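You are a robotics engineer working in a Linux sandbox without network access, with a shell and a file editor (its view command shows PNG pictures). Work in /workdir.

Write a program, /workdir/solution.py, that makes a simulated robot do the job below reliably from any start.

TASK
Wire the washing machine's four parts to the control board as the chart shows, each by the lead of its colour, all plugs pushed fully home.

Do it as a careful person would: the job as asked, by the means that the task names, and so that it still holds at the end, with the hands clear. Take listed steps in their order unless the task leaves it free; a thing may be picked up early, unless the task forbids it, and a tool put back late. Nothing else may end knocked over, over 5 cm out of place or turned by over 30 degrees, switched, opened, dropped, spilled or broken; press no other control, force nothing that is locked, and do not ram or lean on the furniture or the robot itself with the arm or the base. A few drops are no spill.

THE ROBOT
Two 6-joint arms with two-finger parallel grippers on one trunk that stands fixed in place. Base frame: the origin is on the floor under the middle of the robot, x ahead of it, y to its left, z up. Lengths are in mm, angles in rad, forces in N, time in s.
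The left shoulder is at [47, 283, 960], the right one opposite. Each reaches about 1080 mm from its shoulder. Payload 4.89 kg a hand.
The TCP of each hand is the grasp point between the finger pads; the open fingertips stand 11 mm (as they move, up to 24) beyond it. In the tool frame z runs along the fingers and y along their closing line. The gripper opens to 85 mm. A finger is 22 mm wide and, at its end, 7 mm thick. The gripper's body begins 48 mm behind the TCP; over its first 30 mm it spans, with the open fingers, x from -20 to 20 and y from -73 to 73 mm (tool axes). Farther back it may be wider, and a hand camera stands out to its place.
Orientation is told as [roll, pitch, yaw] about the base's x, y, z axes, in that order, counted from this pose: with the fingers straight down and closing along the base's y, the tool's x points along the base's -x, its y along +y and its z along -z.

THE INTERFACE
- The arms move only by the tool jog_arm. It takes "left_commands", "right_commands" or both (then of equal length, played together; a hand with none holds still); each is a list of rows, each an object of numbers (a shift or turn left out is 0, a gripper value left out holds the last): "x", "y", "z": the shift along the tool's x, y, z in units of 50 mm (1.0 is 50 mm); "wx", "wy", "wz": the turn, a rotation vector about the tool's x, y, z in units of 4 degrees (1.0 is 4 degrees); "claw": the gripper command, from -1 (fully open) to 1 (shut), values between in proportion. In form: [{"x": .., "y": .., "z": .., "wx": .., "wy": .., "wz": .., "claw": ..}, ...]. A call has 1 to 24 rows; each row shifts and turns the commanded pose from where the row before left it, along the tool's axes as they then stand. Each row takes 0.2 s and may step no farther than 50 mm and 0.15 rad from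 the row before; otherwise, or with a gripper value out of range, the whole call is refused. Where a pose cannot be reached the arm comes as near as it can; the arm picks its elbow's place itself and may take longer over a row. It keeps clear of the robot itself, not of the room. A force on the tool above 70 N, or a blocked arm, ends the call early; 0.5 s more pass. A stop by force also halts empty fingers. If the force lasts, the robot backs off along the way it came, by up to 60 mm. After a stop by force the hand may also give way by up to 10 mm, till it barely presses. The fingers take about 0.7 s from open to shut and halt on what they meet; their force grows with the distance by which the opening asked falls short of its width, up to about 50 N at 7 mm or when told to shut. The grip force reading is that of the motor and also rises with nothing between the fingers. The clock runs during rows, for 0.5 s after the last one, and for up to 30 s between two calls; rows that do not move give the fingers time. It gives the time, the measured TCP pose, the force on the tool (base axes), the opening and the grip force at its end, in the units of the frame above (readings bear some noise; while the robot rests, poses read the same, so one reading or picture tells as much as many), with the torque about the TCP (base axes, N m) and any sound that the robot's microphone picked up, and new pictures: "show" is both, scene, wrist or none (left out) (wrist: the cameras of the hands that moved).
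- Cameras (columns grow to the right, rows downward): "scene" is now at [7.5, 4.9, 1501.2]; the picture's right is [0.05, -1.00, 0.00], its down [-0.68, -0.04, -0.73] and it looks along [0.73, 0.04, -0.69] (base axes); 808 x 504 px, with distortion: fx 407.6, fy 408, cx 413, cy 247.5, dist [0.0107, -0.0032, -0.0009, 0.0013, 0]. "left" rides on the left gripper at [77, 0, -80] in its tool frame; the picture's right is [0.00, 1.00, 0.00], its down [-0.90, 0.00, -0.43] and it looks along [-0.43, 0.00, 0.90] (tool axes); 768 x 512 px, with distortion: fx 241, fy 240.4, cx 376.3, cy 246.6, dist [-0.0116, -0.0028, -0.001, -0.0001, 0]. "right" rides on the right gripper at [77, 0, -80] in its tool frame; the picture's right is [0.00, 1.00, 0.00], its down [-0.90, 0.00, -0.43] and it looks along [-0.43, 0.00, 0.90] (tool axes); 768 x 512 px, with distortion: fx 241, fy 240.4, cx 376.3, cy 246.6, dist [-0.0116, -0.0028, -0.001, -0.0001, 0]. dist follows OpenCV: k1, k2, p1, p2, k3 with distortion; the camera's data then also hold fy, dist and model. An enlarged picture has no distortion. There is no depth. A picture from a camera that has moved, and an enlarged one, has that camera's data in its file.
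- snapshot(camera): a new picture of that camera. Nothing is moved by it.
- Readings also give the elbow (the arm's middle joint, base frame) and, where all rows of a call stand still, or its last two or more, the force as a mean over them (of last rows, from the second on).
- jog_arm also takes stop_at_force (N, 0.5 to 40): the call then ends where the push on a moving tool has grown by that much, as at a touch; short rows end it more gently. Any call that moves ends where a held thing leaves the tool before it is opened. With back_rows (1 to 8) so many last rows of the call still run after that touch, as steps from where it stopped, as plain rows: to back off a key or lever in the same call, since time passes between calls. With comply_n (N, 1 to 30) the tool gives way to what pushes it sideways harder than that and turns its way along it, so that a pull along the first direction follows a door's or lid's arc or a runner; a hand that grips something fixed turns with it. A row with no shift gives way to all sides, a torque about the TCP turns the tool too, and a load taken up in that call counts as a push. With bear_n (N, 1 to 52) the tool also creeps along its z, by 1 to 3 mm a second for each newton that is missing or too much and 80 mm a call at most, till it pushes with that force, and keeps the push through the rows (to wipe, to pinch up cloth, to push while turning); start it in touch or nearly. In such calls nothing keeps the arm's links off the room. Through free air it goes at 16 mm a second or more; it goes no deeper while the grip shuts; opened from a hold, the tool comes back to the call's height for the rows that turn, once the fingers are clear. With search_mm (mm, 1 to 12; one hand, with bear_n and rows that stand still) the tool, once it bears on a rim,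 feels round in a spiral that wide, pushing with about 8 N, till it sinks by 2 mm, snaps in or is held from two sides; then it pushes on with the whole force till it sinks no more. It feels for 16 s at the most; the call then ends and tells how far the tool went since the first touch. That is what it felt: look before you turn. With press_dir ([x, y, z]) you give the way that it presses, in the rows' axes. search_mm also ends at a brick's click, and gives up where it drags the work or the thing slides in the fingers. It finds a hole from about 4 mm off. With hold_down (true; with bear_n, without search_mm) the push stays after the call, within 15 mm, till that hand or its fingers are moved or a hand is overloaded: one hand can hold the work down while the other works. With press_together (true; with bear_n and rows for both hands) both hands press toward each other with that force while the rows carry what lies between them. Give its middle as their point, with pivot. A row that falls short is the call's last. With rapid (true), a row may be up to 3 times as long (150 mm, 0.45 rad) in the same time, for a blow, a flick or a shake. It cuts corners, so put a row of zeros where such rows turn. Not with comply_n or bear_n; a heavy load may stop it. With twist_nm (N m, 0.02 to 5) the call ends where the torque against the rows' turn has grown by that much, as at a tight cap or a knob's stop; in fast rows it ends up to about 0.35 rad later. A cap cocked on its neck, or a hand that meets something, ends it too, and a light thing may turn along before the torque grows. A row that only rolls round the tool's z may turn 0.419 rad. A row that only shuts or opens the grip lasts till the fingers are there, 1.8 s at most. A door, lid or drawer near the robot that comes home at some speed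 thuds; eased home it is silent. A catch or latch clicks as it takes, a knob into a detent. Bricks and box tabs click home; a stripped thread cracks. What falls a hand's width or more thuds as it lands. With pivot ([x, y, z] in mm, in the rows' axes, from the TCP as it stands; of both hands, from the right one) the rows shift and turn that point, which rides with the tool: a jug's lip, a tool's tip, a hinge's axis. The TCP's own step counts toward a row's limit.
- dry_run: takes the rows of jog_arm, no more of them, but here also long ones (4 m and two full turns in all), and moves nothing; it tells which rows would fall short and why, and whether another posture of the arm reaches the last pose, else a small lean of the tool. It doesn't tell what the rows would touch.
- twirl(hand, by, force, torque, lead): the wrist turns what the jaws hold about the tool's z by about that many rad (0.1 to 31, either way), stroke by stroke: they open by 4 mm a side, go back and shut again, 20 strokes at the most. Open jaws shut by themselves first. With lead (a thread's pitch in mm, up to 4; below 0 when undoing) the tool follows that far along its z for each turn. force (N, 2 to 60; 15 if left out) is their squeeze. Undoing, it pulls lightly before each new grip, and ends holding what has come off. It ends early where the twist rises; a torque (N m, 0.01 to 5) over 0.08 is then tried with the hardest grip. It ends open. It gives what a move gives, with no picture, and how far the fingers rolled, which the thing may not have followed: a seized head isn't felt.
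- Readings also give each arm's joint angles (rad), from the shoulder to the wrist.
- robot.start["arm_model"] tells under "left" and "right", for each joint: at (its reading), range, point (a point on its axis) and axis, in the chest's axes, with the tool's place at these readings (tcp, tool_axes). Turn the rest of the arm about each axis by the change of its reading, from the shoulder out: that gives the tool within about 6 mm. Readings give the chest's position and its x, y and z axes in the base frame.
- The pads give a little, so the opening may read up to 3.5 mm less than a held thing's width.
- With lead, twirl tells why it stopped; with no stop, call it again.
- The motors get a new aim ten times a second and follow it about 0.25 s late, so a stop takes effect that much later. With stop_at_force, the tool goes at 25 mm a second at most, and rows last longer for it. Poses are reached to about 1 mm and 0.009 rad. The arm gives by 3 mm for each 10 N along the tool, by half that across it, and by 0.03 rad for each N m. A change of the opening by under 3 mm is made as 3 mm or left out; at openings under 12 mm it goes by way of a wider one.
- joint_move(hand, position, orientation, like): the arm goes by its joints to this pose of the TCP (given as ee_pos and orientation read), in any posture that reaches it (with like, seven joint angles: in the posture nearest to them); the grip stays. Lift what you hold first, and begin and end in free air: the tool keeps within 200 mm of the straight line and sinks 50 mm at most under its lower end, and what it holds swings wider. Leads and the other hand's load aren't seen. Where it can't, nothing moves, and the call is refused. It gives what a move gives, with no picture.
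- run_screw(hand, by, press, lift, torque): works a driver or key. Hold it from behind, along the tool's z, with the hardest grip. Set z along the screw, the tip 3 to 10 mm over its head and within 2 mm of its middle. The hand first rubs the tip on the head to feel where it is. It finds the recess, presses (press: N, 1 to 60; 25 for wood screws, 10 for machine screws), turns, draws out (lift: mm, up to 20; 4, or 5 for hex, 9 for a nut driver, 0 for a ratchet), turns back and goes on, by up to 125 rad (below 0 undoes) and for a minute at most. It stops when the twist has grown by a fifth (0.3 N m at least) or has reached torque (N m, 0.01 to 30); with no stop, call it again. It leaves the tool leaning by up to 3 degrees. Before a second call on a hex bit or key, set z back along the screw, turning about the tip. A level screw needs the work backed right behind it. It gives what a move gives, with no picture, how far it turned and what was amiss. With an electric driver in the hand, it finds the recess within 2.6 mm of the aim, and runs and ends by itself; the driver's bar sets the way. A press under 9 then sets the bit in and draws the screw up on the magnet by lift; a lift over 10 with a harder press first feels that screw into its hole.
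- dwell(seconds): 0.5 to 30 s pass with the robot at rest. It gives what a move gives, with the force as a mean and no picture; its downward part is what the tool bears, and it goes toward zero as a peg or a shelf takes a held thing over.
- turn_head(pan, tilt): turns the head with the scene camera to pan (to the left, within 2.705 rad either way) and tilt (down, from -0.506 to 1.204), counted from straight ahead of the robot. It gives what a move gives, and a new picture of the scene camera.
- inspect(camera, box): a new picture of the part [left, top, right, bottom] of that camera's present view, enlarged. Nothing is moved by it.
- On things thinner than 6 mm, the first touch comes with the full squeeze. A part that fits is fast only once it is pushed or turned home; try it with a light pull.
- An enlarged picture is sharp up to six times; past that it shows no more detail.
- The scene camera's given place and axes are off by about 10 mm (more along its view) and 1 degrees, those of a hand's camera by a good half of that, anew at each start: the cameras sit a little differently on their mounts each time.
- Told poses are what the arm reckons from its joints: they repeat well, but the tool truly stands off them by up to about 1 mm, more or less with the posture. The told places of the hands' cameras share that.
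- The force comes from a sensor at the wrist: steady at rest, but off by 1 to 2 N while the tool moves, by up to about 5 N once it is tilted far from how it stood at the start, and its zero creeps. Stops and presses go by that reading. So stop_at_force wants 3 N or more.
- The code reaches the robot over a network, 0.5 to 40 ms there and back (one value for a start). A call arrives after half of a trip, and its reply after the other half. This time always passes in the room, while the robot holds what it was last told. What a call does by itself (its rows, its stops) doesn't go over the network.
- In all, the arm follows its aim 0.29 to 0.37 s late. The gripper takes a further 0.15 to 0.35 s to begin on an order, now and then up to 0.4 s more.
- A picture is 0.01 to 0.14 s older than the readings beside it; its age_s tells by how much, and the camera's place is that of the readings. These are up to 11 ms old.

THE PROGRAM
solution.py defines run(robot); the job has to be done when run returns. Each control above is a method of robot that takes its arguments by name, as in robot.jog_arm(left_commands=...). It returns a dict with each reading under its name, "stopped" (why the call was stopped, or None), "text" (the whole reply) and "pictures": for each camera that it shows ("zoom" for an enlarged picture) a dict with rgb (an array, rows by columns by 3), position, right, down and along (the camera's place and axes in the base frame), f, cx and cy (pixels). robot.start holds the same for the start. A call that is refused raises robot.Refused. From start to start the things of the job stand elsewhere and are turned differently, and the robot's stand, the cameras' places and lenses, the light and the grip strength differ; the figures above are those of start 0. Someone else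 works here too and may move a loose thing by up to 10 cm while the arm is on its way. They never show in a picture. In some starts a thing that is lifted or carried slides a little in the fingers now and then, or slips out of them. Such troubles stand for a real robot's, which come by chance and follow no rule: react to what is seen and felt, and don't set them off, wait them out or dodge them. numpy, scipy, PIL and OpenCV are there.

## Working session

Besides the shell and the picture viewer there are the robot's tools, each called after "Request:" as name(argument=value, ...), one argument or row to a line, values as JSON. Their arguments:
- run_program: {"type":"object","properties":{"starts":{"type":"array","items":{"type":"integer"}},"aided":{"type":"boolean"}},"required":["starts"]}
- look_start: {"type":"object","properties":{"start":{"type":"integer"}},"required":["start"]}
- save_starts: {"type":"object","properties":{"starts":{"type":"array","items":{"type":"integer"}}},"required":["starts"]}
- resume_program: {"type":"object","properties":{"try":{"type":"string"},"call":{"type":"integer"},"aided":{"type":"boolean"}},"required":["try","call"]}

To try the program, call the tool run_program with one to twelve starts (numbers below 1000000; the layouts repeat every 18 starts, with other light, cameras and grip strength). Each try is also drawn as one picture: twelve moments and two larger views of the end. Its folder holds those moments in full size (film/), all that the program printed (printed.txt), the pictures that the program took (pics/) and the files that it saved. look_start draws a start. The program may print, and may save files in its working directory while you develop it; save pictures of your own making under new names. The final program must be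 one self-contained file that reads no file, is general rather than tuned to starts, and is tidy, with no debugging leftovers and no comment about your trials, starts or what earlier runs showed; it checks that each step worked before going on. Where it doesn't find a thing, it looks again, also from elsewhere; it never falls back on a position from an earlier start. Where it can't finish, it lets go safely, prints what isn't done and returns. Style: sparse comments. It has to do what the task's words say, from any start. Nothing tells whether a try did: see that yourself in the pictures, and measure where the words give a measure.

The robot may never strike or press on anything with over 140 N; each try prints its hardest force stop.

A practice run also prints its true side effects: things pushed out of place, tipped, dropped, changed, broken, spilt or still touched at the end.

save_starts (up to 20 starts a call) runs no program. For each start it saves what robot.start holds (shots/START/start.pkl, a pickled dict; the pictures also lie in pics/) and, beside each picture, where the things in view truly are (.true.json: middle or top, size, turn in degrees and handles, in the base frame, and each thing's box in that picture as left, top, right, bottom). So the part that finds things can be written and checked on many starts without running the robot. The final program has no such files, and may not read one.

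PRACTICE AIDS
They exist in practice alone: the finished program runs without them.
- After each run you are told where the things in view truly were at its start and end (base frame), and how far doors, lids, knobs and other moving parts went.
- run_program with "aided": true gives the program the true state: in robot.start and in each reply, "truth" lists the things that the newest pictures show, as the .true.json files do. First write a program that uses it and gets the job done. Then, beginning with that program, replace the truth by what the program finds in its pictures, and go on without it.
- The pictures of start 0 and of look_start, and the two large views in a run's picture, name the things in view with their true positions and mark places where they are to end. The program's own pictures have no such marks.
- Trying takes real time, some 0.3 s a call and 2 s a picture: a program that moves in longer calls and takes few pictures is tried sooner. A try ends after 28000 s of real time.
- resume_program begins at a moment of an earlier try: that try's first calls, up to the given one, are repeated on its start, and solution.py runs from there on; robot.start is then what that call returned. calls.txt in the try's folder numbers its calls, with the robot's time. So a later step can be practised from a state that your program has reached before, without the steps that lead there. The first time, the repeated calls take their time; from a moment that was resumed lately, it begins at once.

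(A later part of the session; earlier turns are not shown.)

Request:
run_program(
  starts=[0,3,4],
)

```text
start 0: the program ran to its end; ended at 1749 s after 687 calls; force stops 0; side effects: none; picture: runs/018_start0/film.png
truly, at the start (base frame, mm): red lead middle [753.0, -239.0, 743.0]; red plug middle [736.0, -63.0, 747.0], turned 6.0 degrees; red plug middle [771.0, -414.0, 747.0], turned -174.0 degrees; blue lead middle [753.0, 346.0, 744.0]; blue plug middle [758.0, 524.0, 747.0], turned 1.0 degrees; blue plug middle [767.0, 171.0, 747.0], turned -179.0 degrees; yellow lead middle [660.0, -119.0, 743.0]; yellow plug middle [640.0, 57.0, 747.0], turned 6.0 degrees; yellow plug middle [679.0, -294.0, 747.0], turned -174.0 degrees; green lead middle [724.0, 189.0, 743.0]; green plug middle [764.0, 361.0, 747.0], turned -13.0 degrees; green plug middle [684.0, 17.0, 747.0], turned 167.0 degrees
truly, at the end (base frame, mm): red lead middle [834.0, 186.0, 853.0]; red plug middle [840.0, 315.0, 796.0], turned 0.0 degrees; red plug middle [840.0, 64.0, 796.0], turned -180.0 degrees; blue lead middle [812.0, 91.0, 808.0]; blue plug middle [840.0, 210.0, 796.0], turned 0.0 degrees; blue plug middle [873.0, -29.0, 769.0], turned -124.0 degrees; yellow lead middle [812.0, -15.0, 850.0]; yellow plug middle [839.0, 112.0, 796.0], turned 0.0 degrees; yellow plug middle [840.0, -130.0, 796.0], turned -180.0 degrees; green lead middle [840.0, -141.0, 877.0]; green plug middle [840.0, -32.0, 796.0], turned 0.0 degrees; green plug middle [840.0, -230.0, 796.0], turned -180.0 degrees
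the blue plug can't be reached
the blue plug isn't where it was
the blue plug isn't where it was
the blue plug isn't where it was
the blue plug can't be reached
the blue plug isn't where it was
the blue plug isn't where it was
no clean grip on the blue plug (opening 0 mm)
the blue plug can't be reached
the blue plug can't be reached
the blue plug can't be reached
the blue plug isn't where it was
no clean grip on the blue plug (opening 0 mm)
the blue plug can't be reached
no loose plug is in sight
no loose plug is in sight
no loose plug is in sight
no loose plug is in sight
no loose plug is in sight
no loose plug is in sight
not wired: blue

start 3: the program ran to its end; ended at 839 s after 356 calls; force stops 0; side effects: none; picture: runs/018_start3/film.png
truly, at the start (base frame, mm): red lead middle [742.0, -142.0, 743.0]; red plug middle [692.0, 27.0, 747.0], turned 13.0 degrees; red plug middle [771.0, -317.0, 747.0], turned -167.0 degrees; blue lead middle [738.0, 295.0, 743.0]; blue plug middle [748.0, 471.0, 747.0], turned -3.0 degrees; blue plug middle [728.0, 119.0, 747.0], turned 177.0 degrees; yellow lead middle [758.0, -254.0, 745.0]; yellow plug middle [723.0, -78.0, 747.0], turned 15.0 degrees; yellow plug middle [813.0, -420.0, 747.0], turned -165.0 degrees; green lead middle [784.0, 241.0, 743.0]; green plug middle [800.0, 416.0, 747.0], turned -5.0 degrees; green plug middle [768.0, 65.0, 747.0], turned 175.0 degrees
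truly, at the end (base frame, mm): red lead middle [906.0, 192.0, 860.0]; red plug middle [890.0, 314.0, 796.0], turned 0.0 degrees; red plug middle [890.0, 64.0, 796.0], turned -180.0 degrees; blue lead middle [926.0, 119.0, 796.0]; blue plug middle [890.0, 210.0, 796.0], turned 0.0 degrees; blue plug middle [889.0, 16.0, 796.0], turned -180.0 degrees; yellow lead middle [876.0, -8.0, 864.0]; yellow plug middle [890.0, 111.0, 796.0], turned 0.0 degrees; yellow plug middle [890.0, -130.0, 796.0], turned -180.0 degrees; green lead middle [892.0, -138.0, 878.0]; green plug middle [890.0, -33.0, 796.0], turned 0.0 degrees; green plug middle [890.0, -231.0, 796.0], turned 180.0 degrees
all four leads are wired

start 4: the program ran to its end; ended at 1265 s after 576 calls; force stops 0; side effects: none; picture: runs/018_start4/film.png
truly, at the start (base frame, mm): red lead middle [784.0, -266.0, 743.0]; red plug middle [753.0, -92.0, 747.0], turned 10.0 degrees; red plug middle [816.0, -439.0, 747.0], turned -170.0 degrees; blue lead middle [741.0, 272.0, 743.0]; blue plug middle [805.0, 437.0, 747.0], turned -21.0 degrees; blue plug middle [677.0, 108.0, 747.0], turned 159.0 degrees; yellow lead middle [715.0, -313.0, 743.0]; yellow plug middle [670.0, -142.0, 747.0], turned 15.0 degrees; yellow plug middle [760.0, -484.0, 747.0], turned -165.0 degrees; green lead middle [712.0, 131.0, 744.0]; green plug middle [712.0, 308.0, 748.0], turned -1.0 degrees; green plug middle [712.0, -45.0, 747.0], turned 180.0 degrees
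truly, at the end (base frame, mm): red lead middle [857.0, 146.0, 863.0]; red plug middle [840.0, 265.0, 796.0], turned 0.0 degrees; red plug middle [840.0, 14.0, 796.0], turned 180.0 degrees; blue lead middle [845.0, 44.0, 817.0]; blue plug middle [840.0, 160.0, 796.0], turned -1.0 degrees; blue plug middle [839.0, -35.0, 796.0], turned 180.0 degrees; yellow lead middle [795.0, -51.0, 815.0]; yellow plug middle [839.0, 61.0, 796.0], turned 0.0 degrees; yellow plug middle [840.0, -180.0, 796.0], turned -180.0 degrees; green lead middle [879.0, -182.0, 844.0]; green plug middle [839.0, -82.0, 796.0], turned 0.0 degrees; green plug middle [840.0, -280.0, 796.0], turned 180.0 degrees
the red plug hasn't gone home
solution.py:1527: UserWarning: Gimbal lock detected. Setting third angle to zero since it is not possible to uniquely determine all angles.
  return ' '.join(c[0] + ':' + ''.join(_f(p) for p in ps) for c, ps in r.items() if ps)
solution.py:1472: UserWarning: Gimbal lock detected. Setting third angle to zero since it is not possible to uniquely determine all angles.
  if isinstance(v, (tuple, list)): return '(' + ', '.join(_f(x) for x in v[:6]) + ')'
the red plug can't be reached
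the red plug can't be reached
all four leads are wired
```

```bash
cd /workdir; python3 dev/sum.py runs/018_start0 runs/018_start3 runs/018_start4
```

```text
== runs/018_start0 PRINT not wired: blue
@38 r (-103,-104,7|96,0,-0)0.72 3.2 r15w18 (-160,280,8|96,-0,0) la0.81 o18.0
@59 r (-123,-62,8|-89,0,1)0.71 2.4 r46w18 3 la0.84 o18.0 mg0.76 e-5 b30 <snap>
@86 r (-147,269,8|123,-0,0)0.71 0.5 l58w18 0 la0.82 o18.0 mg0.70 STOP@104 b20 <snap> STOP@105(it sank and bears again, or is held from) e-13True[1.2, -1.8] b30
@113 g (-156,-20,8|-103,-0,1)0.69 3.7 r15w18 (-130,-400,8|-93,-0,0) la0.75 o18.0
@135 g (-92,-57,8|68,0,-0)0.67 1.4 l58w18 5 la0.79[-1.6, -1.5] o18.0 mg0.74 STOP@155 b20 <snap> STOP@156(it sank and bears again, or is held from) e-14True[0.0, -2.8] b30
@164 g (-116,-334,7|-122,-0,-0)0.68 0.4 r58w18 7 la0.83 o18.0 mg0.83 e-7 b30 <snap>
@190 y (-200,15,8|97,0,-0)0.73 0.9 l58w18 2 la0.84 o18.0 mg0.87 e-7 b30 <snap>
@217 y (-141,-180,11|-120,-16,0)0.74 0.1 r58w18 6 la0.88 o18.0 mg0.75 e-7 b30 <snap>
@242 b (-142,108,8|94,0,-1)0.67 11.8 l58w18 1 la0.79 o18.0 mg0.84 e-7 b30 <snap>
@275 b (36,157,55|93,80,50)0.27 (35,182,60|-155,38,146)0.30 (36,157,59|-17,-69,91)0.31 inf None None !! the blue plug can't be reached
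@294 b (62,59,78|-3,-68,177)0.48 (44,56,103|31,-57,117)0.42 0.0 r58w18 4 la0.27[-7.2, 1.2] !! the blue plug isn't where it was
@318 b (84,56,32|8,-65,7)0.47 (44,56,106|27,-55,113)0.43 0.2 r64w18 4 la0.20[5.4, 6.5] !! the blue plug isn't where it was
@342 b (60,58,79|-10,-62,81)0.53 0.6 r58w18 4 la0.26[5.4, -3.7] !! the blue plug isn't where it was STOP@354
@366 b (31,-66,30|-34,-0,0)0.50 inf None None !! the blue plug can't be reached
@381 b (84,57,32|7,-65,7)0.47 (44,57,103|30,-57,116)0.45 0.8 r64w18 4 la0.17[0.5, -3.7] !! the blue plug isn't where it was
@405 b (84,57,32|9,-65,8)0.45 (41,56,105|33,-56,123)0.43 0.8 l58w15 4 la0.17[10.4, 1.0] !! the blue plug isn't where it was
@427 b (62,60,79|-1,-68,176)0.43 (43,57,104|26,-54,114)0.42 1.0 l64w18 4 la0.44[-2.1, -5.6] !! no clean grip on the blue plug (opening 0 mm)
@454 b (86,57,29|6,-64,6)0.48 (86,57,28|6,-58,6)0.42 inf None None !! the blue plug can't be reached
@471 b (17,164,9|89,-3,77)0.30 (35,158,56|-75,-59,104)0.30 (33,188,69|-22,-79,65)0.33 inf None None !! the blue plug can't be reached
@490 b (31,-66,30|-34,-0,-0)0.51 inf None None !! the blue plug can't be reached
@505 b (83,56,33|10,-65,9)0.48 (51,57,97|26,-58,-68)0.38 (63,74,73|8,-70,-82)0.40 8.6 l55w18 (-106,-87,8|-112,-0,0) la0.35[4.1, 0.3] !! the blue plug isn't where it was
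@529 b (84,57,33|5,-65,-175)0.46 (44,56,101|25,-53,113)0.40 1.0 l52w18 4 la0.43[-3.4, 3.1] !! no clean grip on the blue plug (opening 0 mm)
@556 b (62,59,76|173,63,-84)0.46 (48,58,95|21,-59,113)0.37 (78,56,45|-11,-63,173)0.37 inf None None !! the blue plug can't be reached !! no loose plug is in sight !! no loose plug is in sight !! no loose plug is in sight !! no loose plug is in sight !! no loose plug is in sight !! no loose plug is in sight !! not wired: blue
== runs/018_start3 PRINT all four leads are wired
@38 b (-161,83,8|-93,0,0)0.75 4.2 l15w18 (-130,-80,8|-89,-0,0) la0.79 o18.0
@57 b (-129,-82,8|-85,0,0)0.71 2.4 r46w18 4 la0.83 o18.0 mg0.48 STOP@75 b20 STOP@76(it sank and bears again, or is held from) e-4True[-0.0, 6.7] b30 b42 b52 <snap>
@86 b (-125,246,9|116,-3,-1)0.69 1.1 l58w18 1 la0.78 o18.0 mg0.69 e-6 b30 <snap>
@112 r (-197,-14,8|103,0,-0)0.69 4.3 l15w18 (-160,320,8|92,-0,0) la0.78 o18.0
@132 r (-141,-23,8|-84,-0,0)0.72 2.1 r34w18 3 la0.83 o18.0 mg0.86 e-6 b30 <snap> STOP@156
@161 r (-140,274,8|120,0,0)0.70 0.2 l58w18 0 la0.83 o18.0 mg0.73 e-7 b30 <snap>
@187 g (-121,29,8|-95,-0,1)0.69 5.2 r0w18 (-100,-320,8|-90,-0,0) la0.73 o18.0
@209 g (-106,25,8|89,0,-1)0.68 2.7 l40w18 5 la0.80 o18.0 mg0.75 e-6 b30 <snap>
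@237 g (-79,-336,8|-108,-3,-179)0.69 0.3 r52w18 7 la0.83 o18.0 mg0.78 STOP@255 b20 <snap> STOP@256(it sank and bears again, or is held from) e-13 b30
@264 y (-166,-119,8|102,-0,-0)0.70 7.0 r15w18 (-160,120,8|97,-0,0) la0.81 o18.0
@285 y (-115,-223,8|-85,0,0)0.72 5.1 r58w18 6 la0.85 o18.0 mg0.80 e-7 b30 <snap>
@312 y (-141,90,8|122,-0,-0)0.69 2.9 l36fw18 2 la0.77 o18.0 mg0.80 e-8 b30 <snap> g0:0.42/0.78 g1:0.35/0.50 g2:-0.10/0.80 g3:0.14/0.80 g4:0.54/0.76 g5:0.90/0.82 g6:0.53/0.80 g7:0.66/0.75 !! all four leads are wired
== runs/018_start4 PRINT all four leads are wired
@38 r (-86,-84,8|100,0,-1)0.71 4.4 r15w18 (-160,280,8|99,-0,0) la0.79 o18.0
@59 r (-112,-60,8|-90,0,0)0.68 3.4 r52w18 3 la0.87 STOP@70 o18.0 mg0.76 STOP@77 b20 STOP@78(it sank and bears again, or is held from) e-8 b30 b42 b52 g3:5.71/0.66 !! the red plug hasn't gone home
@92 r (1,23,64|-75,88,-15)0.54 inf None None !! the red plug can't be reached
@101 r (1,23,65|-64,88,-26)0.54 inf None None !! the red plug can't be reached
@110 g (-127,-31,8|-89,0,1)0.69 5.4 r15w18 (-100,-320,8|-88,-0,0) la0.73 o18.0
@130 r (-158,260,8|135,-1,-0)0.78 3.1 l15w18 (-160,320,8|118,-0,0) la0.84 o18.0
@149 r (-143,292,8|122,-0,0)0.74 3.0 l15w18 (-160,360,8|115,-0,0) la0.81 o18.0 STOP@163
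@168 b (-137,-12,8|-134,0,-0)0.70 5.6 l15w18 (-160,-80,8|-104,-0,0) la0.80 o18.4
@189 g (-104,42,8|80,0,-1)0.70 2.9 l52w18 5 la0.79 o18.0 mg0.86 e-7 b30 <snap>
@217 g (-75,-329,11|-109,-18,-180)0.71 1.0 r58w18 7 la0.78 o18.0 mg0.79 e-7 b30 <snap>
@242 b (-70,252,8|70,-0,-0)0.75 4.1 l58w18 1 la0.78 o18.0 mg0.77 e-7 b30 <snap> <thud>
@269 b (-140,-75,8|-132,0,-0)0.73 1.4 r40w18 4 la0.88 o18.0 mg0.86 e-7 b30 <snap> STOP@291
@295 y (-169,-134,8|105,0,-0)0.71 2.3 r15w18 (-160,120,8|96,-0,0) la0.82 o18.0
@316 y (-158,123,8|99,0,-0)0.72 0.7 l58w18 2 la0.79 o18.0 mg0.84 e-6 b30 <snap>
@343 y (-99,-196,8|-117,-0,-0)0.72 0.5 r46w18 6 la0.88 o18.0 mg0.75 e-7 b30 <snap>
@369 r (-156,236,8|148,-0,-0)0.76 5.3 l15w18 (-160,320,8|118,-0,0) la0.83 o18.0
@388 r (-138,263,11|146,-16,180)0.75 5.2 l15w18 (-160,360,8|115,-0,0) la0.85 o18.0 STOP@402
@407 r (-129,277,8|136,0,-0)0.74 5.5 l15w18 (-160,360,8|115,-0,0) la0.83 o18.0 STOP@421
@426 r (-127,281,11|134,-11,-0)0.74 6.0 l15w18 (-160,360,8|115,-0,0) la0.80 o18.0 STOP@440
@445 r (-153,250,10|150,-8,-0)0.72 7.1 l15w18 (-160,320,8|118,-0,0) la0.82 o18.0
@464 r (-131,286,8|132,-0,-0)0.76 6.8 l15w18 (-160,360,8|115,-0,0) la0.82 o18.0 STOP@478
@483 r (-128,280,10|135,-10,-0)0.73 7.8 l15w18 (-160,360,8|115,-0,0) la0.81 o18.0 STOP@497
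@502 r (-127,306,8|112,-0,-0)0.74 11.0 l58w18 0 la0.85 o18.0 mg0.88 e-8 b30 <snap>
@528 r (-11,26,64|-8,-54,84)0.70 0.0 r58w18 3 la0.58[-2.6, -1.5] o18.0 mg0.59 STOP@547 e-6 b30 b42 <snap> STOP@552 STOP@553 STOP@554 STOP@555 g0:0.40/0.78 g1:0.54/0.73 g2:0.94/0.64 g3:0.44/0.69 g4:0.22/0.65 g5:1.53/0.75 g6:0.36/0.74 g7:0.26/0.73 !! all four leads are wired
```

```bash
cd /workdir && wc -l src/*.py dev/*.py && cat build.sh && cat src/a_geom.py src/b_vision.py
```

```text
   123 src/a_geom.py
   361 src/b_vision.py
   132 src/c_arm.py
   233 src/d_cell.py
   268 src/e_plan.py
   119 src/f_look.py
   219 src/g_job.py
    57 dev/base.py
    25 dev/c1.py
   110 dev/debug.py
    23 dev/e1.py
    34 dev/e2.py
    10 dev/e3.py
    37 dev/e4.py
    43 dev/e5.py
     8 dev/h1.py
    45 dev/h2.py
    17 dev/h3.py
    29 dev/h4.py
    15 dev/h5.py
    22 dev/k1.py
    32 dev/kin.py
    12 dev/mont.py
    49 dev/off.py
     9 dev/ov.py
    17 dev/p1.py
    11 dev/p2.py
    35 dev/p3.py
    22 dev/plan0.py
     6 dev/recs.py
    20 dev/scenes.py
    24 dev/sum.py
    20 dev/t1.py
    13 dev/t2.py
    14 dev/t3.py
    18 dev/t4.py
     9 dev/t5.py
    13 dev/t6.py
    12 dev/t7.py
    30 dev/vis0.py
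    18 dev/x1.py
  2314 total
#!/bin/bash
cd /workdir; cat src/*.py > solution.py; [ "$1" = final ] || cat dev/debug.py >> solution.py; python3 -m py_compile solution.py; rm -rf __pycache__
"""Wires a washing machine's four parts to the control board, as the chart on the table shows.

The plugs lie flat and the sockets face up, so each plug is gripped with the hand leaning over its
cable, tipped nose down and pushed home with the hand leaning the other way.
Lengths are in mm, angles in rad, forces in N.
"""
import collections
import itertools
import math

import cv2
import numpy as np
from scipy.optimize import least_squares, linear_sum_assignment
from scipy.spatial import cKDTree
from scipy.spatial.transform import Rotation

X, Y, Z = np.eye(3)
DEG = math.pi / 180

# Plug axes: toward the nose, across the wide side, across the thin side; origin in the body's middle.
BODY = np.array([12.0, 9.0, 7.5])
EDGE_RADIUS = 1.5
NOSE = np.array([23.2, 5.9, 4.05])
NOSE_END = np.array([25.0, 5.3, 2.0])
NOSE_TIP = NOSE_END[0]
NOSE_LENGTH = NOSE_TIP - BODY[0]

# From plug to plug: a lead lying on the table, and one that stands up from a socket.
LEAD_LENGTH = 348.0
LEAD_SPAN = 278.0

# Panel axes: away from the robot, along the row of sockets, up; origin amid the sockets' tops.
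SOCKET_ROW = np.array([275.0, 170.0, 72.0, 24.0, -24.0, -72.0, -170.0, -270.0])
BOARD_SOCKETS = (2, 3, 4, 5)
PART_SOCKETS = (0, 1, 6, 7)
SOCKET_OVER_TABLE = 47.0
SOCKET_OVER_PANEL = 35.0
BENCH_HEIGHT = 750.0
PANEL_FRONT = -47.0
PANEL_END = 336.0

# A plug is carried with its middle this high over the table, and waits this far before its socket.
CARRY_HEIGHT = 80.0
GATE = -95.0

FINGER_TIP = 23.5
FINGER_HALF_WIDTH = 11.0

# Hue range in degrees and least saturation.
COLOURS = {"red": (-25, 17, 0.5), "yellow": (39, 72, 0.52), "green": (95, 165, 0.33), "blue": (205, 245, 0.4)}


class Trouble(Exception):
    """A step didn't work out."""


def unit(v):
    return v / np.linalg.norm(v)


def wrap(angle):
    return (angle + math.pi) % (2 * math.pi) - math.pi


def turned(rotvec):
    return Rotation.from_rotvec(rotvec).as_matrix()


def rotvec_of(matrix):
    return Rotation.from_matrix(matrix).as_rotvec()


def level(angle):
    return np.array([math.cos(angle), math.sin(angle), 0.0])


def bearing(v):
    return math.atan2(v[1], v[0])


def angle_about(axis, a, b):
    return math.atan2(axis @ np.cross(a, b), a @ b - (a @ axis) * (b @ axis))


def tool_axes(heading, tilt):
    """Hand with its camera on the side `heading`; a positive tilt swings the fingers to that side."""
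    x = level(heading) * math.cos(tilt) + Z * math.sin(tilt)
    z = level(heading) * math.sin(tilt) - Z * math.cos(tilt)
    return np.column_stack([x, np.cross(z, x), z])


def heading_of(axes):
    return math.atan2(axes[0, 1], -axes[1, 1])


class Pose:
    """A place and three axes (the columns of R)."""

    def __init__(self, p, R):
        self.p, self.R = np.asarray(p, float), np.asarray(R, float)

    def __matmul__(self, other):
        return Pose(self.at(other.p), self.R @ other.R)

    def at(self, local):
        return self.p + np.asarray(local, float) @ self.R.T

    def local(self, point):
        return (np.asarray(point, float) - self.p) @ self.R

    def inverse(self):
        return Pose(-self.p @ self.R, self.R.T)

    def shifted(self, by):
        return Pose(self.p + by, self.R)


def grid(a, b):
    return np.stack(np.broadcast_arrays(a[:, None], b[None, :], 0.0), -1)


def span(half, step):
    return np.arange(-half, half + step / 2, step)


class View:
    """A picture with its camera. `mount` corrects the told camera pose, `balance` the colour cast."""

    def __init__(self, picture, mount=np.zeros(6), balance=np.ones(3)):
        self.rgb, self.balance = picture["rgb"], balance
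        u, _, vt = np.linalg.svd(np.array([picture["right"], picture["down"], picture["along"]], float).T)
        self.told = Pose(picture["position"], u @ vt)
        self.focal = np.array([picture["f"], picture.get("fy", picture["f"])])
        self.centre = np.array([picture["cx"], picture["cy"]])
        self.dist = np.array(picture.get("dist", np.zeros(5)), float)
        self.size = np.array(self.rgb.shape[1::-1])
        self.remount(mount)

    def remount(self, mount):
        self.pose = self.told @ Pose(mount[:3], turned(mount[3:]))
        return self

    def _distort(self, n):
        k1, k2, p1, p2, k3 = self.dist
        x, y = n[..., 0], n[..., 1]
        r = np.minimum(x * x + y * y, 5.0)
        gain = 1 + r * (k1 + r * (k2 + r * k3))
        return np.stack([x * gain + 2 * p1 * x * y + p2 * (r + 2 * x * x),
                         y * gain + p1 * (r + 2 * y * y) + 2 * p2 * x * y], -1)

    def project(self, points):
        c = self.pose.local(points)
        n = np.clip(c[..., :2] / np.maximum(c[..., 2:], 1e-3), -5, 5)
        return self._distort(n) * self.focal + self.centre

    def sees(self, points):
        pixel = self.project(points)
        return ((pixel >= 0) & (pixel <= self.size - 1)).all(-1)

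    def ray(self, pixel):
        seen = (np.asarray(pixel, float) - self.centre) / self.focal
        n = seen.copy()
        for _ in range(6):
            n += seen - self._distort(n)
        return unit(self.pose.R @ np.append(n, 1.0))

    def colours(self):
        return (self.rgb * self.balance).astype(np.float32)

    def sample(self, points):
        pixel = self.project(points).astype(np.float32)
        return cv2.remap(self.colours(), pixel[..., 0], pixel[..., 1], cv2.INTER_LINEAR)


def colour_mask(image, colour):
    low, high, saturation = COLOURS[colour]
    hue, sat, value = cv2.split(cv2.cvtColor(image, cv2.COLOR_RGB2HSV))
    return (((hue - low) % 360 < high - low) & (sat > saturation) & (sat * value > 7)).astype(np.uint8)


def disc(radius):
    size = 2 * max(1, round(radius)) + 1
    return cv2.getStructuringElement(cv2.MORPH_ELLIPSE, (size, size))


def hole_match(view, frame, half_u, half_v, step, blur):
    """How much each place of the frame's plane looks like a socket's black hole in its white top."""
    u, v = span(10, step), span(12, step)
    hole = np.outer(np.clip((6.5 - abs(u)) / step + 0.5, 0, 1), np.clip((4.7 - abs(v)) / step + 0.5, 0, 1))
    template = cv2.GaussianBlur((1 - hole).astype(np.float32), (0, 0), blur / step)
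    image = view.sample(frame.at(grid(span(half_u + 10, step), span(half_v + 12, step)))).mean(-1)
    return cv2.matchTemplate(image, template, cv2.TM_CCOEFF_NORMED)


def find_hole(view, frame, reach):
    """The pixel of the hole near the frame's origin, or None."""
    step = 0.25
    if not view.sees(frame.p):
        return None
    match = hole_match(view, frame, reach, reach, step, 0.6)
    i, j = np.unravel_index(match.argmax(), match.shape)
    if match[i, j] < 0.88 or not (0 < i < len(match) - 1 and 0 < j < len(match) - 1):
        return None
    peak = [k + (m[0] - m[2]) / (2 * (m[0] + m[2] - 2 * m[1]))
            for k, m in ((i, match[i - 1:i + 2, j]), (j, match[i, j - 1:j + 2]))]
    return view.project(frame.at([peak[0] * step - reach, peak[1] * step - reach, 0]))


def find_socket_row(view, frame, half_u, half_v, yaw_range, scale_range, blur):
    """The panel's frame from the pattern of its holes; their spacing gives the height."""
    match = np.maximum(hole_match(view, frame, half_u, half_v, 1.0, blur), 0) ** 4
    match = cv2.resize(cv2.dilate(match, np.ones((3, 5), np.uint8)), None, fx=0.5, fy=0.5, interpolation=cv2.INTER_AREA)
    pad, (rows, cols) = 180, match.shape
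    padded = np.pad(match, pad)
    best = (0,)
    for yaw, scale in itertools.product(span(yaw_range, 0.6 * DEG), 1 + span(scale_range, 0.01)):
        shifts = pad + np.rint(np.outer(SOCKET_ROW * scale / 2, level(yaw + math.pi / 2)[:2])).astype(int)
        total = sum(padded[i:i + rows, j:j + cols] for i, j in shifts)
        i, j = np.unravel_index(total.argmax(), total.shape)
        if total[i, j] > best[0]:
            best = (total[i, j], yaw, scale, frame.at([2 * i + 0.5 - half_u, 2 * j + 0.5 - half_v, 0]))
    if best[0] < 3:
        return None
    _, yaw, scale, middle = best
    return Pose(view.pose.p + (middle - view.pose.p) / scale, turned(Z * yaw) @ frame.R)


def along_sight(view, point, normal, through):
    """Where the line of sight to a point meets a plane."""
    sight = point - view.pose.p
    return view.pose.p + sight * ((through - view.pose.p) @ normal) / (sight @ normal)


def ray_miss(view, pixel, point):
    """By how much a pixel's ray misses a point, across the picture."""
    ray, offset = view.ray(pixel), point - view.pose.p
    return (offset - ray * (offset @ ray)) @ view.pose.R[:, :2]


def mount_prior(mount):
    return np.r_[mount[:3] * 0.05, mount[3:] * 25]


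def chart_text(brightness, region):
    """The white writing in one of the chart's black fields, upright and cropped."""
    outline = cv2.convexHull(cv2.findNonZero(region))[:, 0].astype(np.float32)
    corners = outline[[np.argmax(outline @ d) for d in ((-1, -1), (1, -1), (1, 1), (-1, 1))]]
    width, height = 160, 80
    warp = cv2.getPerspectiveTransform(corners, np.float32([[0, 0], [width, 0], [width, height], [0, height]]))
    field = cv2.warpPerspective(brightness, warp, (width, height))[5:-5, 4:-4]
    ink = cv2.findNonZero((field > (field.min() + field.max()) / 2).astype(np.uint8))
    x, y, w, h = cv2.boundingRect(ink)
    return field[y:y + h, x:x + w]


def read_chart(view):
    """For each colour whose bar joins two black fields: the writing at the bar's left and right."""
    image = cv2.GaussianBlur(view.colours(), (0, 0), 0.7)
    brightness = image.max(-1)
    dark = (brightness < 0.33 * np.percentile(brightness, 95)).astype(np.uint8)
    fields = cv2.connectedComponents(dark)[1]
    rows = {}
    for colour in COLOURS:
        count, labels, stats, _ = cv2.connectedComponentsWithStats(colour_mask(image, colour) & (1 - dark))
        for k in sorted(range(1, count), key=lambda k: -stats[k, cv2.CC_STAT_AREA])[:6]:
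            ys, xs = np.nonzero(labels == k)
            length = np.ptp(xs)
            if length < 40 or not 0.03 < len(xs) / length ** 2 < 0.15:
                continue
            line = np.polyfit(xs, ys, 1)
            ends = []
            for end, way in ((xs.min(), -1), (xs.max(), 1)):
                x = np.rint(end + way * np.linspace(1, 0.08 * length, 8))
                hit = fields[np.clip(np.rint(np.polyval(line, x)), 0, len(dark) - 1).astype(int),
                             np.clip(x, 0, dark.shape[1] - 1).astype(int)]
                region = (fields == np.bincount(hit[hit > 0], minlength=1).argmax()).astype(np.uint8)
                if hit.any() and 0.04 < region.sum() / length ** 2 < 0.3:
                    ends.append(chart_text(brightness, region))
            if len(ends) == 2:
                rows[colour] = ends
                break
    return rows


def text_likeness(text, label):
    """How well writing from the chart fits a label, which is sampled at 3 pixels a mm."""
    best = -1.0
    for height, width in itertools.product(range(15, 40, 2), range(16, 112, 2)):
        if 0.5 < (width / height) / (text.shape[1] / text.shape[0]) < 1.7:
            template = cv2.resize(text, (width, height), interpolation=cv2.INTER_AREA)
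            template = cv2.copyMakeBorder(template, 3, 3, 5, 5, cv2.BORDER_CONSTANT, value=float(text.min()))
            best = max(best, cv2.matchTemplate(-label, template, cv2.TM_CCOEFF_NORMED).max())
    return best


class Patch:
    """The part of a picture around a point, laid on a plane square to the line of sight."""

    def __init__(self, view, centre, half, step):
        self.eye, self.half, self.step = view.pose.p, half, step
        self.range = np.linalg.norm(centre - self.eye)
        z = unit(centre - self.eye)
        x = unit(np.cross(view.pose.R[:, 1], z))
        self.plane = Pose(centre, np.column_stack([x, np.cross(z, x), z]))
        self.image = view.sample(self.plane.at(grid(span(half, step), span(half, step))))

    def pixels(self, points):
        c = (points - self.eye) @ self.plane.R
        return (c[..., :2] * self.range / c[..., 2:] + self.half) / self.step

    def nearest(self, pixels):
        return np.moveaxis(np.clip(np.rint(pixels), 0, len(self.image) - 1).astype(int), -1, 0)


class Silhouette(Patch):
    """The outline of one colour: rough, but it draws a fit in from far off."""

    scales, tolerance, sees_nose = (4, 3, 2, 2, 1.5, 1.5, 1, 1, 1, 1, 1), 1.2, False

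    def __init__(self, view, centre, colour, half=45.0, step=0.3):
        super().__init__(view, centre, half, step)
        mask = cv2.morphologyEx(colour_mask(cv2.GaussianBlur(self.image, (0, 0), 0.8), colour), cv2.MORPH_CLOSE, disc(0.6 / step))
        mask = cv2.morphologyEx(mask, cv2.MORPH_OPEN, disc(0.6 / step))
        outside, inside = (np.minimum(cv2.distanceTransform(m, cv2.DIST_L2, 5), 500) for m in (1 - mask, mask))
        self.distance = cv2.GaussianBlur(np.where(mask, 0.5 - inside, outside - 0.5) * step, (0, 0), 1.0)
        self.slope = np.dstack(np.gradient(self.distance, step)) @ self.plane.R[:, :2].T

    def thick_spots(self):
        """Rays through the middles of patches that are too thick to be cable, the nearest first."""
        count, _, _, middles = cv2.connectedComponentsWithStats((self.distance < -4.8).astype(np.uint8))
        spots = sorted((m[::-1] * self.step - self.half for m in middles[1:count]), key=np.linalg.norm)
        return [unit(self.plane.at([u, v, 0]) - self.eye) for u, v in spots]

    def misses(self, points, normals):
        i, j = self.nearest(self.pixels(points))
        return self.distance[i, j], self.slope[i, j], abs(self.distance[i, j]), 1.0


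class Edges(Patch):
    """Straight edges of any colour, sorted by their direction: exact, but only from near by."""

    scales, tolerance, sees_nose = (1.5, 1.5, 1, 1, 0.7, 0.7, 0.5, 0.5, 0.35, 0.35, 0.25, 0.25, 0.25), 0.35, True
    DIRECTIONS = 12

    def __init__(self, view, centre, half=36.0):
        super().__init__(view, centre, half, max(0.14, np.linalg.norm(centre - view.pose.p) / view.focal[0]))
        shades = np.log(self.image + 15)
        places = np.indices(shades.shape[:2]).transpose(1, 2, 0).astype(np.float32)
        taps = grid(span(10, 1), span(10, 1))
        self.closest = []
        for k in range(self.DIRECTIONS):
            normal = level(k * math.pi / self.DIRECTIONS)
            across, along = taps @ normal, taps @ np.cross(Z, normal)
            kernel = across * np.exp(-(across / 1.6) ** 2 - (along / 6) ** 2)
            contrast = np.linalg.norm(cv2.filter2D(shades, -1, 2 * kernel / abs(kernel).sum()), axis=-1)
            before, after = (cv2.remap(contrast, (places + way * normal[:2])[..., ::-1].astype(np.float32), None,
                                       cv2.INTER_LINEAR, borderMode=cv2.BORDER_REPLICATE) for way in (-1, 1))
            faint = 4 * np.median(contrast) + 0.01
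            crest = (contrast > np.maximum(before, after)) & (contrast > faint)
            crest[0, 0] = True
            shift = (after - before) / np.maximum(4 * contrast - 2 * before - 2 * after, 1e-6)
            edges = np.dstack([places + shift[..., None] * normal[:2], contrast / (contrast + 0.08)])[crest]
            labels = cv2.distanceTransformWithLabels(np.uint8(~crest), cv2.DIST_L2, 5, labelType=cv2.DIST_LABEL_PIXEL)[1]
            self.closest.append(edges[labels - 1])
        self.closest = np.array(self.closest, np.float32)

    def misses(self, points, normals):
        pixels, flat = self.pixels(points), normals @ self.plane.R[:, :2]
        direction = np.rint(np.arctan2(flat[..., 1], flat[..., 0]) * self.DIRECTIONS / math.pi).astype(int)
        edge = self.closest[(direction % self.DIRECTIONS, *self.nearest(pixels))]
        offset = (pixels - edge[..., :2]) * self.step
        return (offset * flat).sum(-1), normals, np.linalg.norm(offset, axis=-1), edge[..., 2]


def plug_edges():
    """Points along the plug's edges, the normals of the two faces at each, its radius and its part."""
    core, rows = BODY - EDGE_RADIUS, []
    for (i, j, k), a, b in itertools.product(((0, 1, 2), (1, 0, 2), (2, 0, 1)), (-1, 1), (-1, 1)):
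        first, second = np.eye(3)[j] * a, np.eye(3)[k] * b
        rows += [(core * (np.eye(3)[i] * t + first + second), first, second, EDGE_RADIUS, "body")
                 for t in np.linspace(-0.85, 0.85, 6)]
    for s in (-1, 1):
        bevel = unit(np.array([NOSE[2] - NOSE_END[2], 0, s * (NOSE_END[0] - NOSE[0])]))
        rows += [([x, y, s * NOSE[2]], Y * np.sign(y), Z * s, 0, "nose") for x in (14.5, 18, 21.5) for y in (-NOSE[1], NOSE[1])]
        rows += [([NOSE[0], y, s * NOSE[2]], Z * s, bevel, 0, "nose") for y in (-4, 0, 4)]
        rows += [([NOSE_END[0], y, s * NOSE_END[2]], bevel, X, 0, "nose") for y in (-3, 3)]
        rows += [([NOSE_END[0], s * NOSE_END[1], z], Y * s, X, 0, "nose") for z in (-1, 1)]
        rows += [([x, 0, 0], Y, Z, s * radius, "sleeve") for x, radius in ((-15, 3.5), (-17, 3.18), (-19, 2.85))]
    return [np.array(column) for column in zip(*rows)]


EDGE_POINTS, FACE_A, FACE_B, EDGE_RADII, EDGE_PARTS = plug_edges()
PLUG_BOXES = ((0.6 - BODY, BODY - 0.6), ([0, 0.2 - NOSE[1], 0.2 - NOSE[2]], NOSE - 0.2), ([-30, -1.9, -1.9], [0, 1.9, 1.9]))


def visible_edges(patch, p, R):
    """For many plug poses, in the plug's axes: the edges' points, their normals across the sight, their weights."""
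    sight = np.einsum("nij,ni->nj", R, patch.eye - p)[:, None] - EDGE_POINTS + 1e-6
    sight /= np.linalg.norm(sight, axis=-1, keepdims=True)
    a, b = (sight * FACE_A).sum(-1), (sight * FACE_B).sum(-1)
    normals = (FACE_B * a[..., None] - FACE_A * b[..., None]) * np.sign(a)[..., None]
    normals /= np.linalg.norm(normals, axis=-1, keepdims=True)
    points = EDGE_POINTS + normals * EDGE_RADII[:, None]
    shown = np.where(EDGE_PARTS == "body", a * b < 0, (np.maximum(a, b) > 0) & patch.sees_nose) | (EDGE_PARTS == "sleeve")
    for low, high in PLUG_BOXES:
        near, far = (low - points) / sight, (high - points) / sight
        shown &= np.maximum(np.minimum(near, far).max(-1), 0) > np.maximum(near, far).min(-1)
    return points, normals, shown * np.minimum(np.hypot(a, b), 1)


def fit_plug(patches, guesses, slack, axes=np.eye(3), trust=1.0):
    """Fits the plug's edges from each guess; returns the poses with the share of edge that fits, the best first.

    `slack` is how far a pose may stray from its guess, along and about `axes`. Each of several
    pictures may also be a little out of place.
    """
    p, R = np.array([g.p for g in guesses]), np.array([g.R for g in guesses])
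    play = np.full(3 * len(patches), 0.4 if len(patches) > 1 else 0.01)
    basis = np.kron(np.eye(2 + len(patches)), axes)
    stiffness = basis @ np.diag((0.3 / np.r_[slack, play]) ** 2) @ basis.T
    damping = np.diag(np.r_[1, 1, 1, 100, 100, 100, 10 + 0 * play]) * 0.02
    strayed = np.zeros((len(p), len(basis)))
    for count, scale in enumerate(patches[0].scales):
        if count % 2 == 0:
            models = [visible_edges(patch, p, R) for patch in patches]
        normal = stiffness + damping * scale ** 2 + 0 * strayed[..., None]
        slope, share = strayed @ stiffness, 0
        for k, (patch, (points, normals, shown)) in enumerate(zip(patches, models)):
            columns = np.r_[0:6, 6 + 3 * k:9 + 3 * k]
            arms, shown = points @ R.transpose(0, 2, 1), shown * trust
            error, gradient, distance, strength = patch.misses((p + strayed[:, columns[6:]])[:, None] + arms,
                                                               normals @ R.transpose(0, 2, 1))
            jacobian = np.concatenate([gradient, np.cross(arms, gradient), gradient], -1)
            weighted = (jacobian * (shown * strength / (1 + (distance / scale) ** 2) ** 2)[..., None]).transpose(0, 2, 1)
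            normal[:, columns[:, None], columns] += weighted @ jacobian
            slope[:, columns] += (weighted @ error[..., None])[..., 0]
            share += (shown * strength * np.exp(-(distance / patch.tolerance) ** 2)).sum(1) / np.maximum(shown.sum(1), 15)
        change = -np.linalg.solve(normal, slope[..., None])[..., 0]
        strayed += change
        p, R = p + change[:, :3], turned(change[:, 3:6]) @ R
    share = share / len(patches) - 0.015 * (strayed[:, 6:] ** 2).sum(1)
    return [(Pose(p[k], R[k]), share[k]) for k in np.argsort(-share)]


def plug_axes(yaw, pitch, roll):
    return Rotation.from_euler("xyz", [roll, -pitch, yaw]).as_matrix()


def closest_point(eyes, rays):
    across = [np.eye(3) - np.outer(r, r) for r in rays]
    point = np.linalg.solve(sum(across) + 1e-9 * np.eye(3), sum(a @ e for a, e in zip(across, eyes)))
    return point, max(np.linalg.norm(a @ (point - e)) for a, e in zip(across, eyes))


def jittered(fits, by):
    return [pose.shifted(pose.R @ step) for pose, _ in fits for step in np.vstack([np.zeros(3), by * np.eye(3), -by * np.eye(3)])]


def fit_loose_plug(views, middle, colour, table):
    """A plug's pose near `middle` and the share of its edges that fit; it most likely lies flat."""
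    outlines, edges = [Silhouette(view, middle, colour) for view in views], [Edges(view, middle) for view in views]
    yaws, flat, free = np.arange(0, 360, 20) * DEG, [30, 30, 0.5, 0.01, 0.01, 1], [30, 30, 30, 1, 1, 1]
    guesses = [Pose([*middle[:2], table + height], plug_axes(yaw, 0, roll))
               for yaw in yaws for roll, height in ((0, BODY[2]), (90 * DEG, BODY[1]))]
    rough = [pose.shifted(way) for pose, _ in fit_plug(outlines, guesses, flat)[:8] for way in (0, X, -X, Y, -Y)]
    lying = fit_plug(edges, rough, flat)[0]
    guesses = [Pose(middle, plug_axes(yaw, pitch * DEG, roll * DEG))
               for yaw in yaws for pitch in (-70, -35, 0, 35, 70) for roll in (0, 45, 90, 135)]
    propped = fit_plug(edges, jittered(fit_plug(outlines, guesses, free)[:30] + [lying], 1.0), free)[0]
    return propped if propped[1] > lying[1] + 0.05 else lying


def locate_plug(views, near, colour, table, taken):
    """The pose and fit of a loose plug seen in several views; `taken` are the places of seated plugs."""
    rough = [Silhouette(view, near, colour, 70.0, 0.4) for view in views]
    best, tried = (None, 0.0), list(taken)
    for pair in itertools.combinations(rough, 2):
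        for rays in itertools.product(*(s.thick_spots()[:3] for s in pair)):
            middle, miss = closest_point([s.eye for s in pair], rays)
            if miss < 5 and middle[2] > min(table - 10, near[2] - 50) and np.linalg.norm(middle - near) < 120 and best[1] < 0.5 and all(
                    np.linalg.norm(middle - place) > 15 for place in tried):
                tried.append(middle)
                best = max(best, fit_loose_plug(views, middle, colour, table), key=lambda fit: fit[1])
    return best
```

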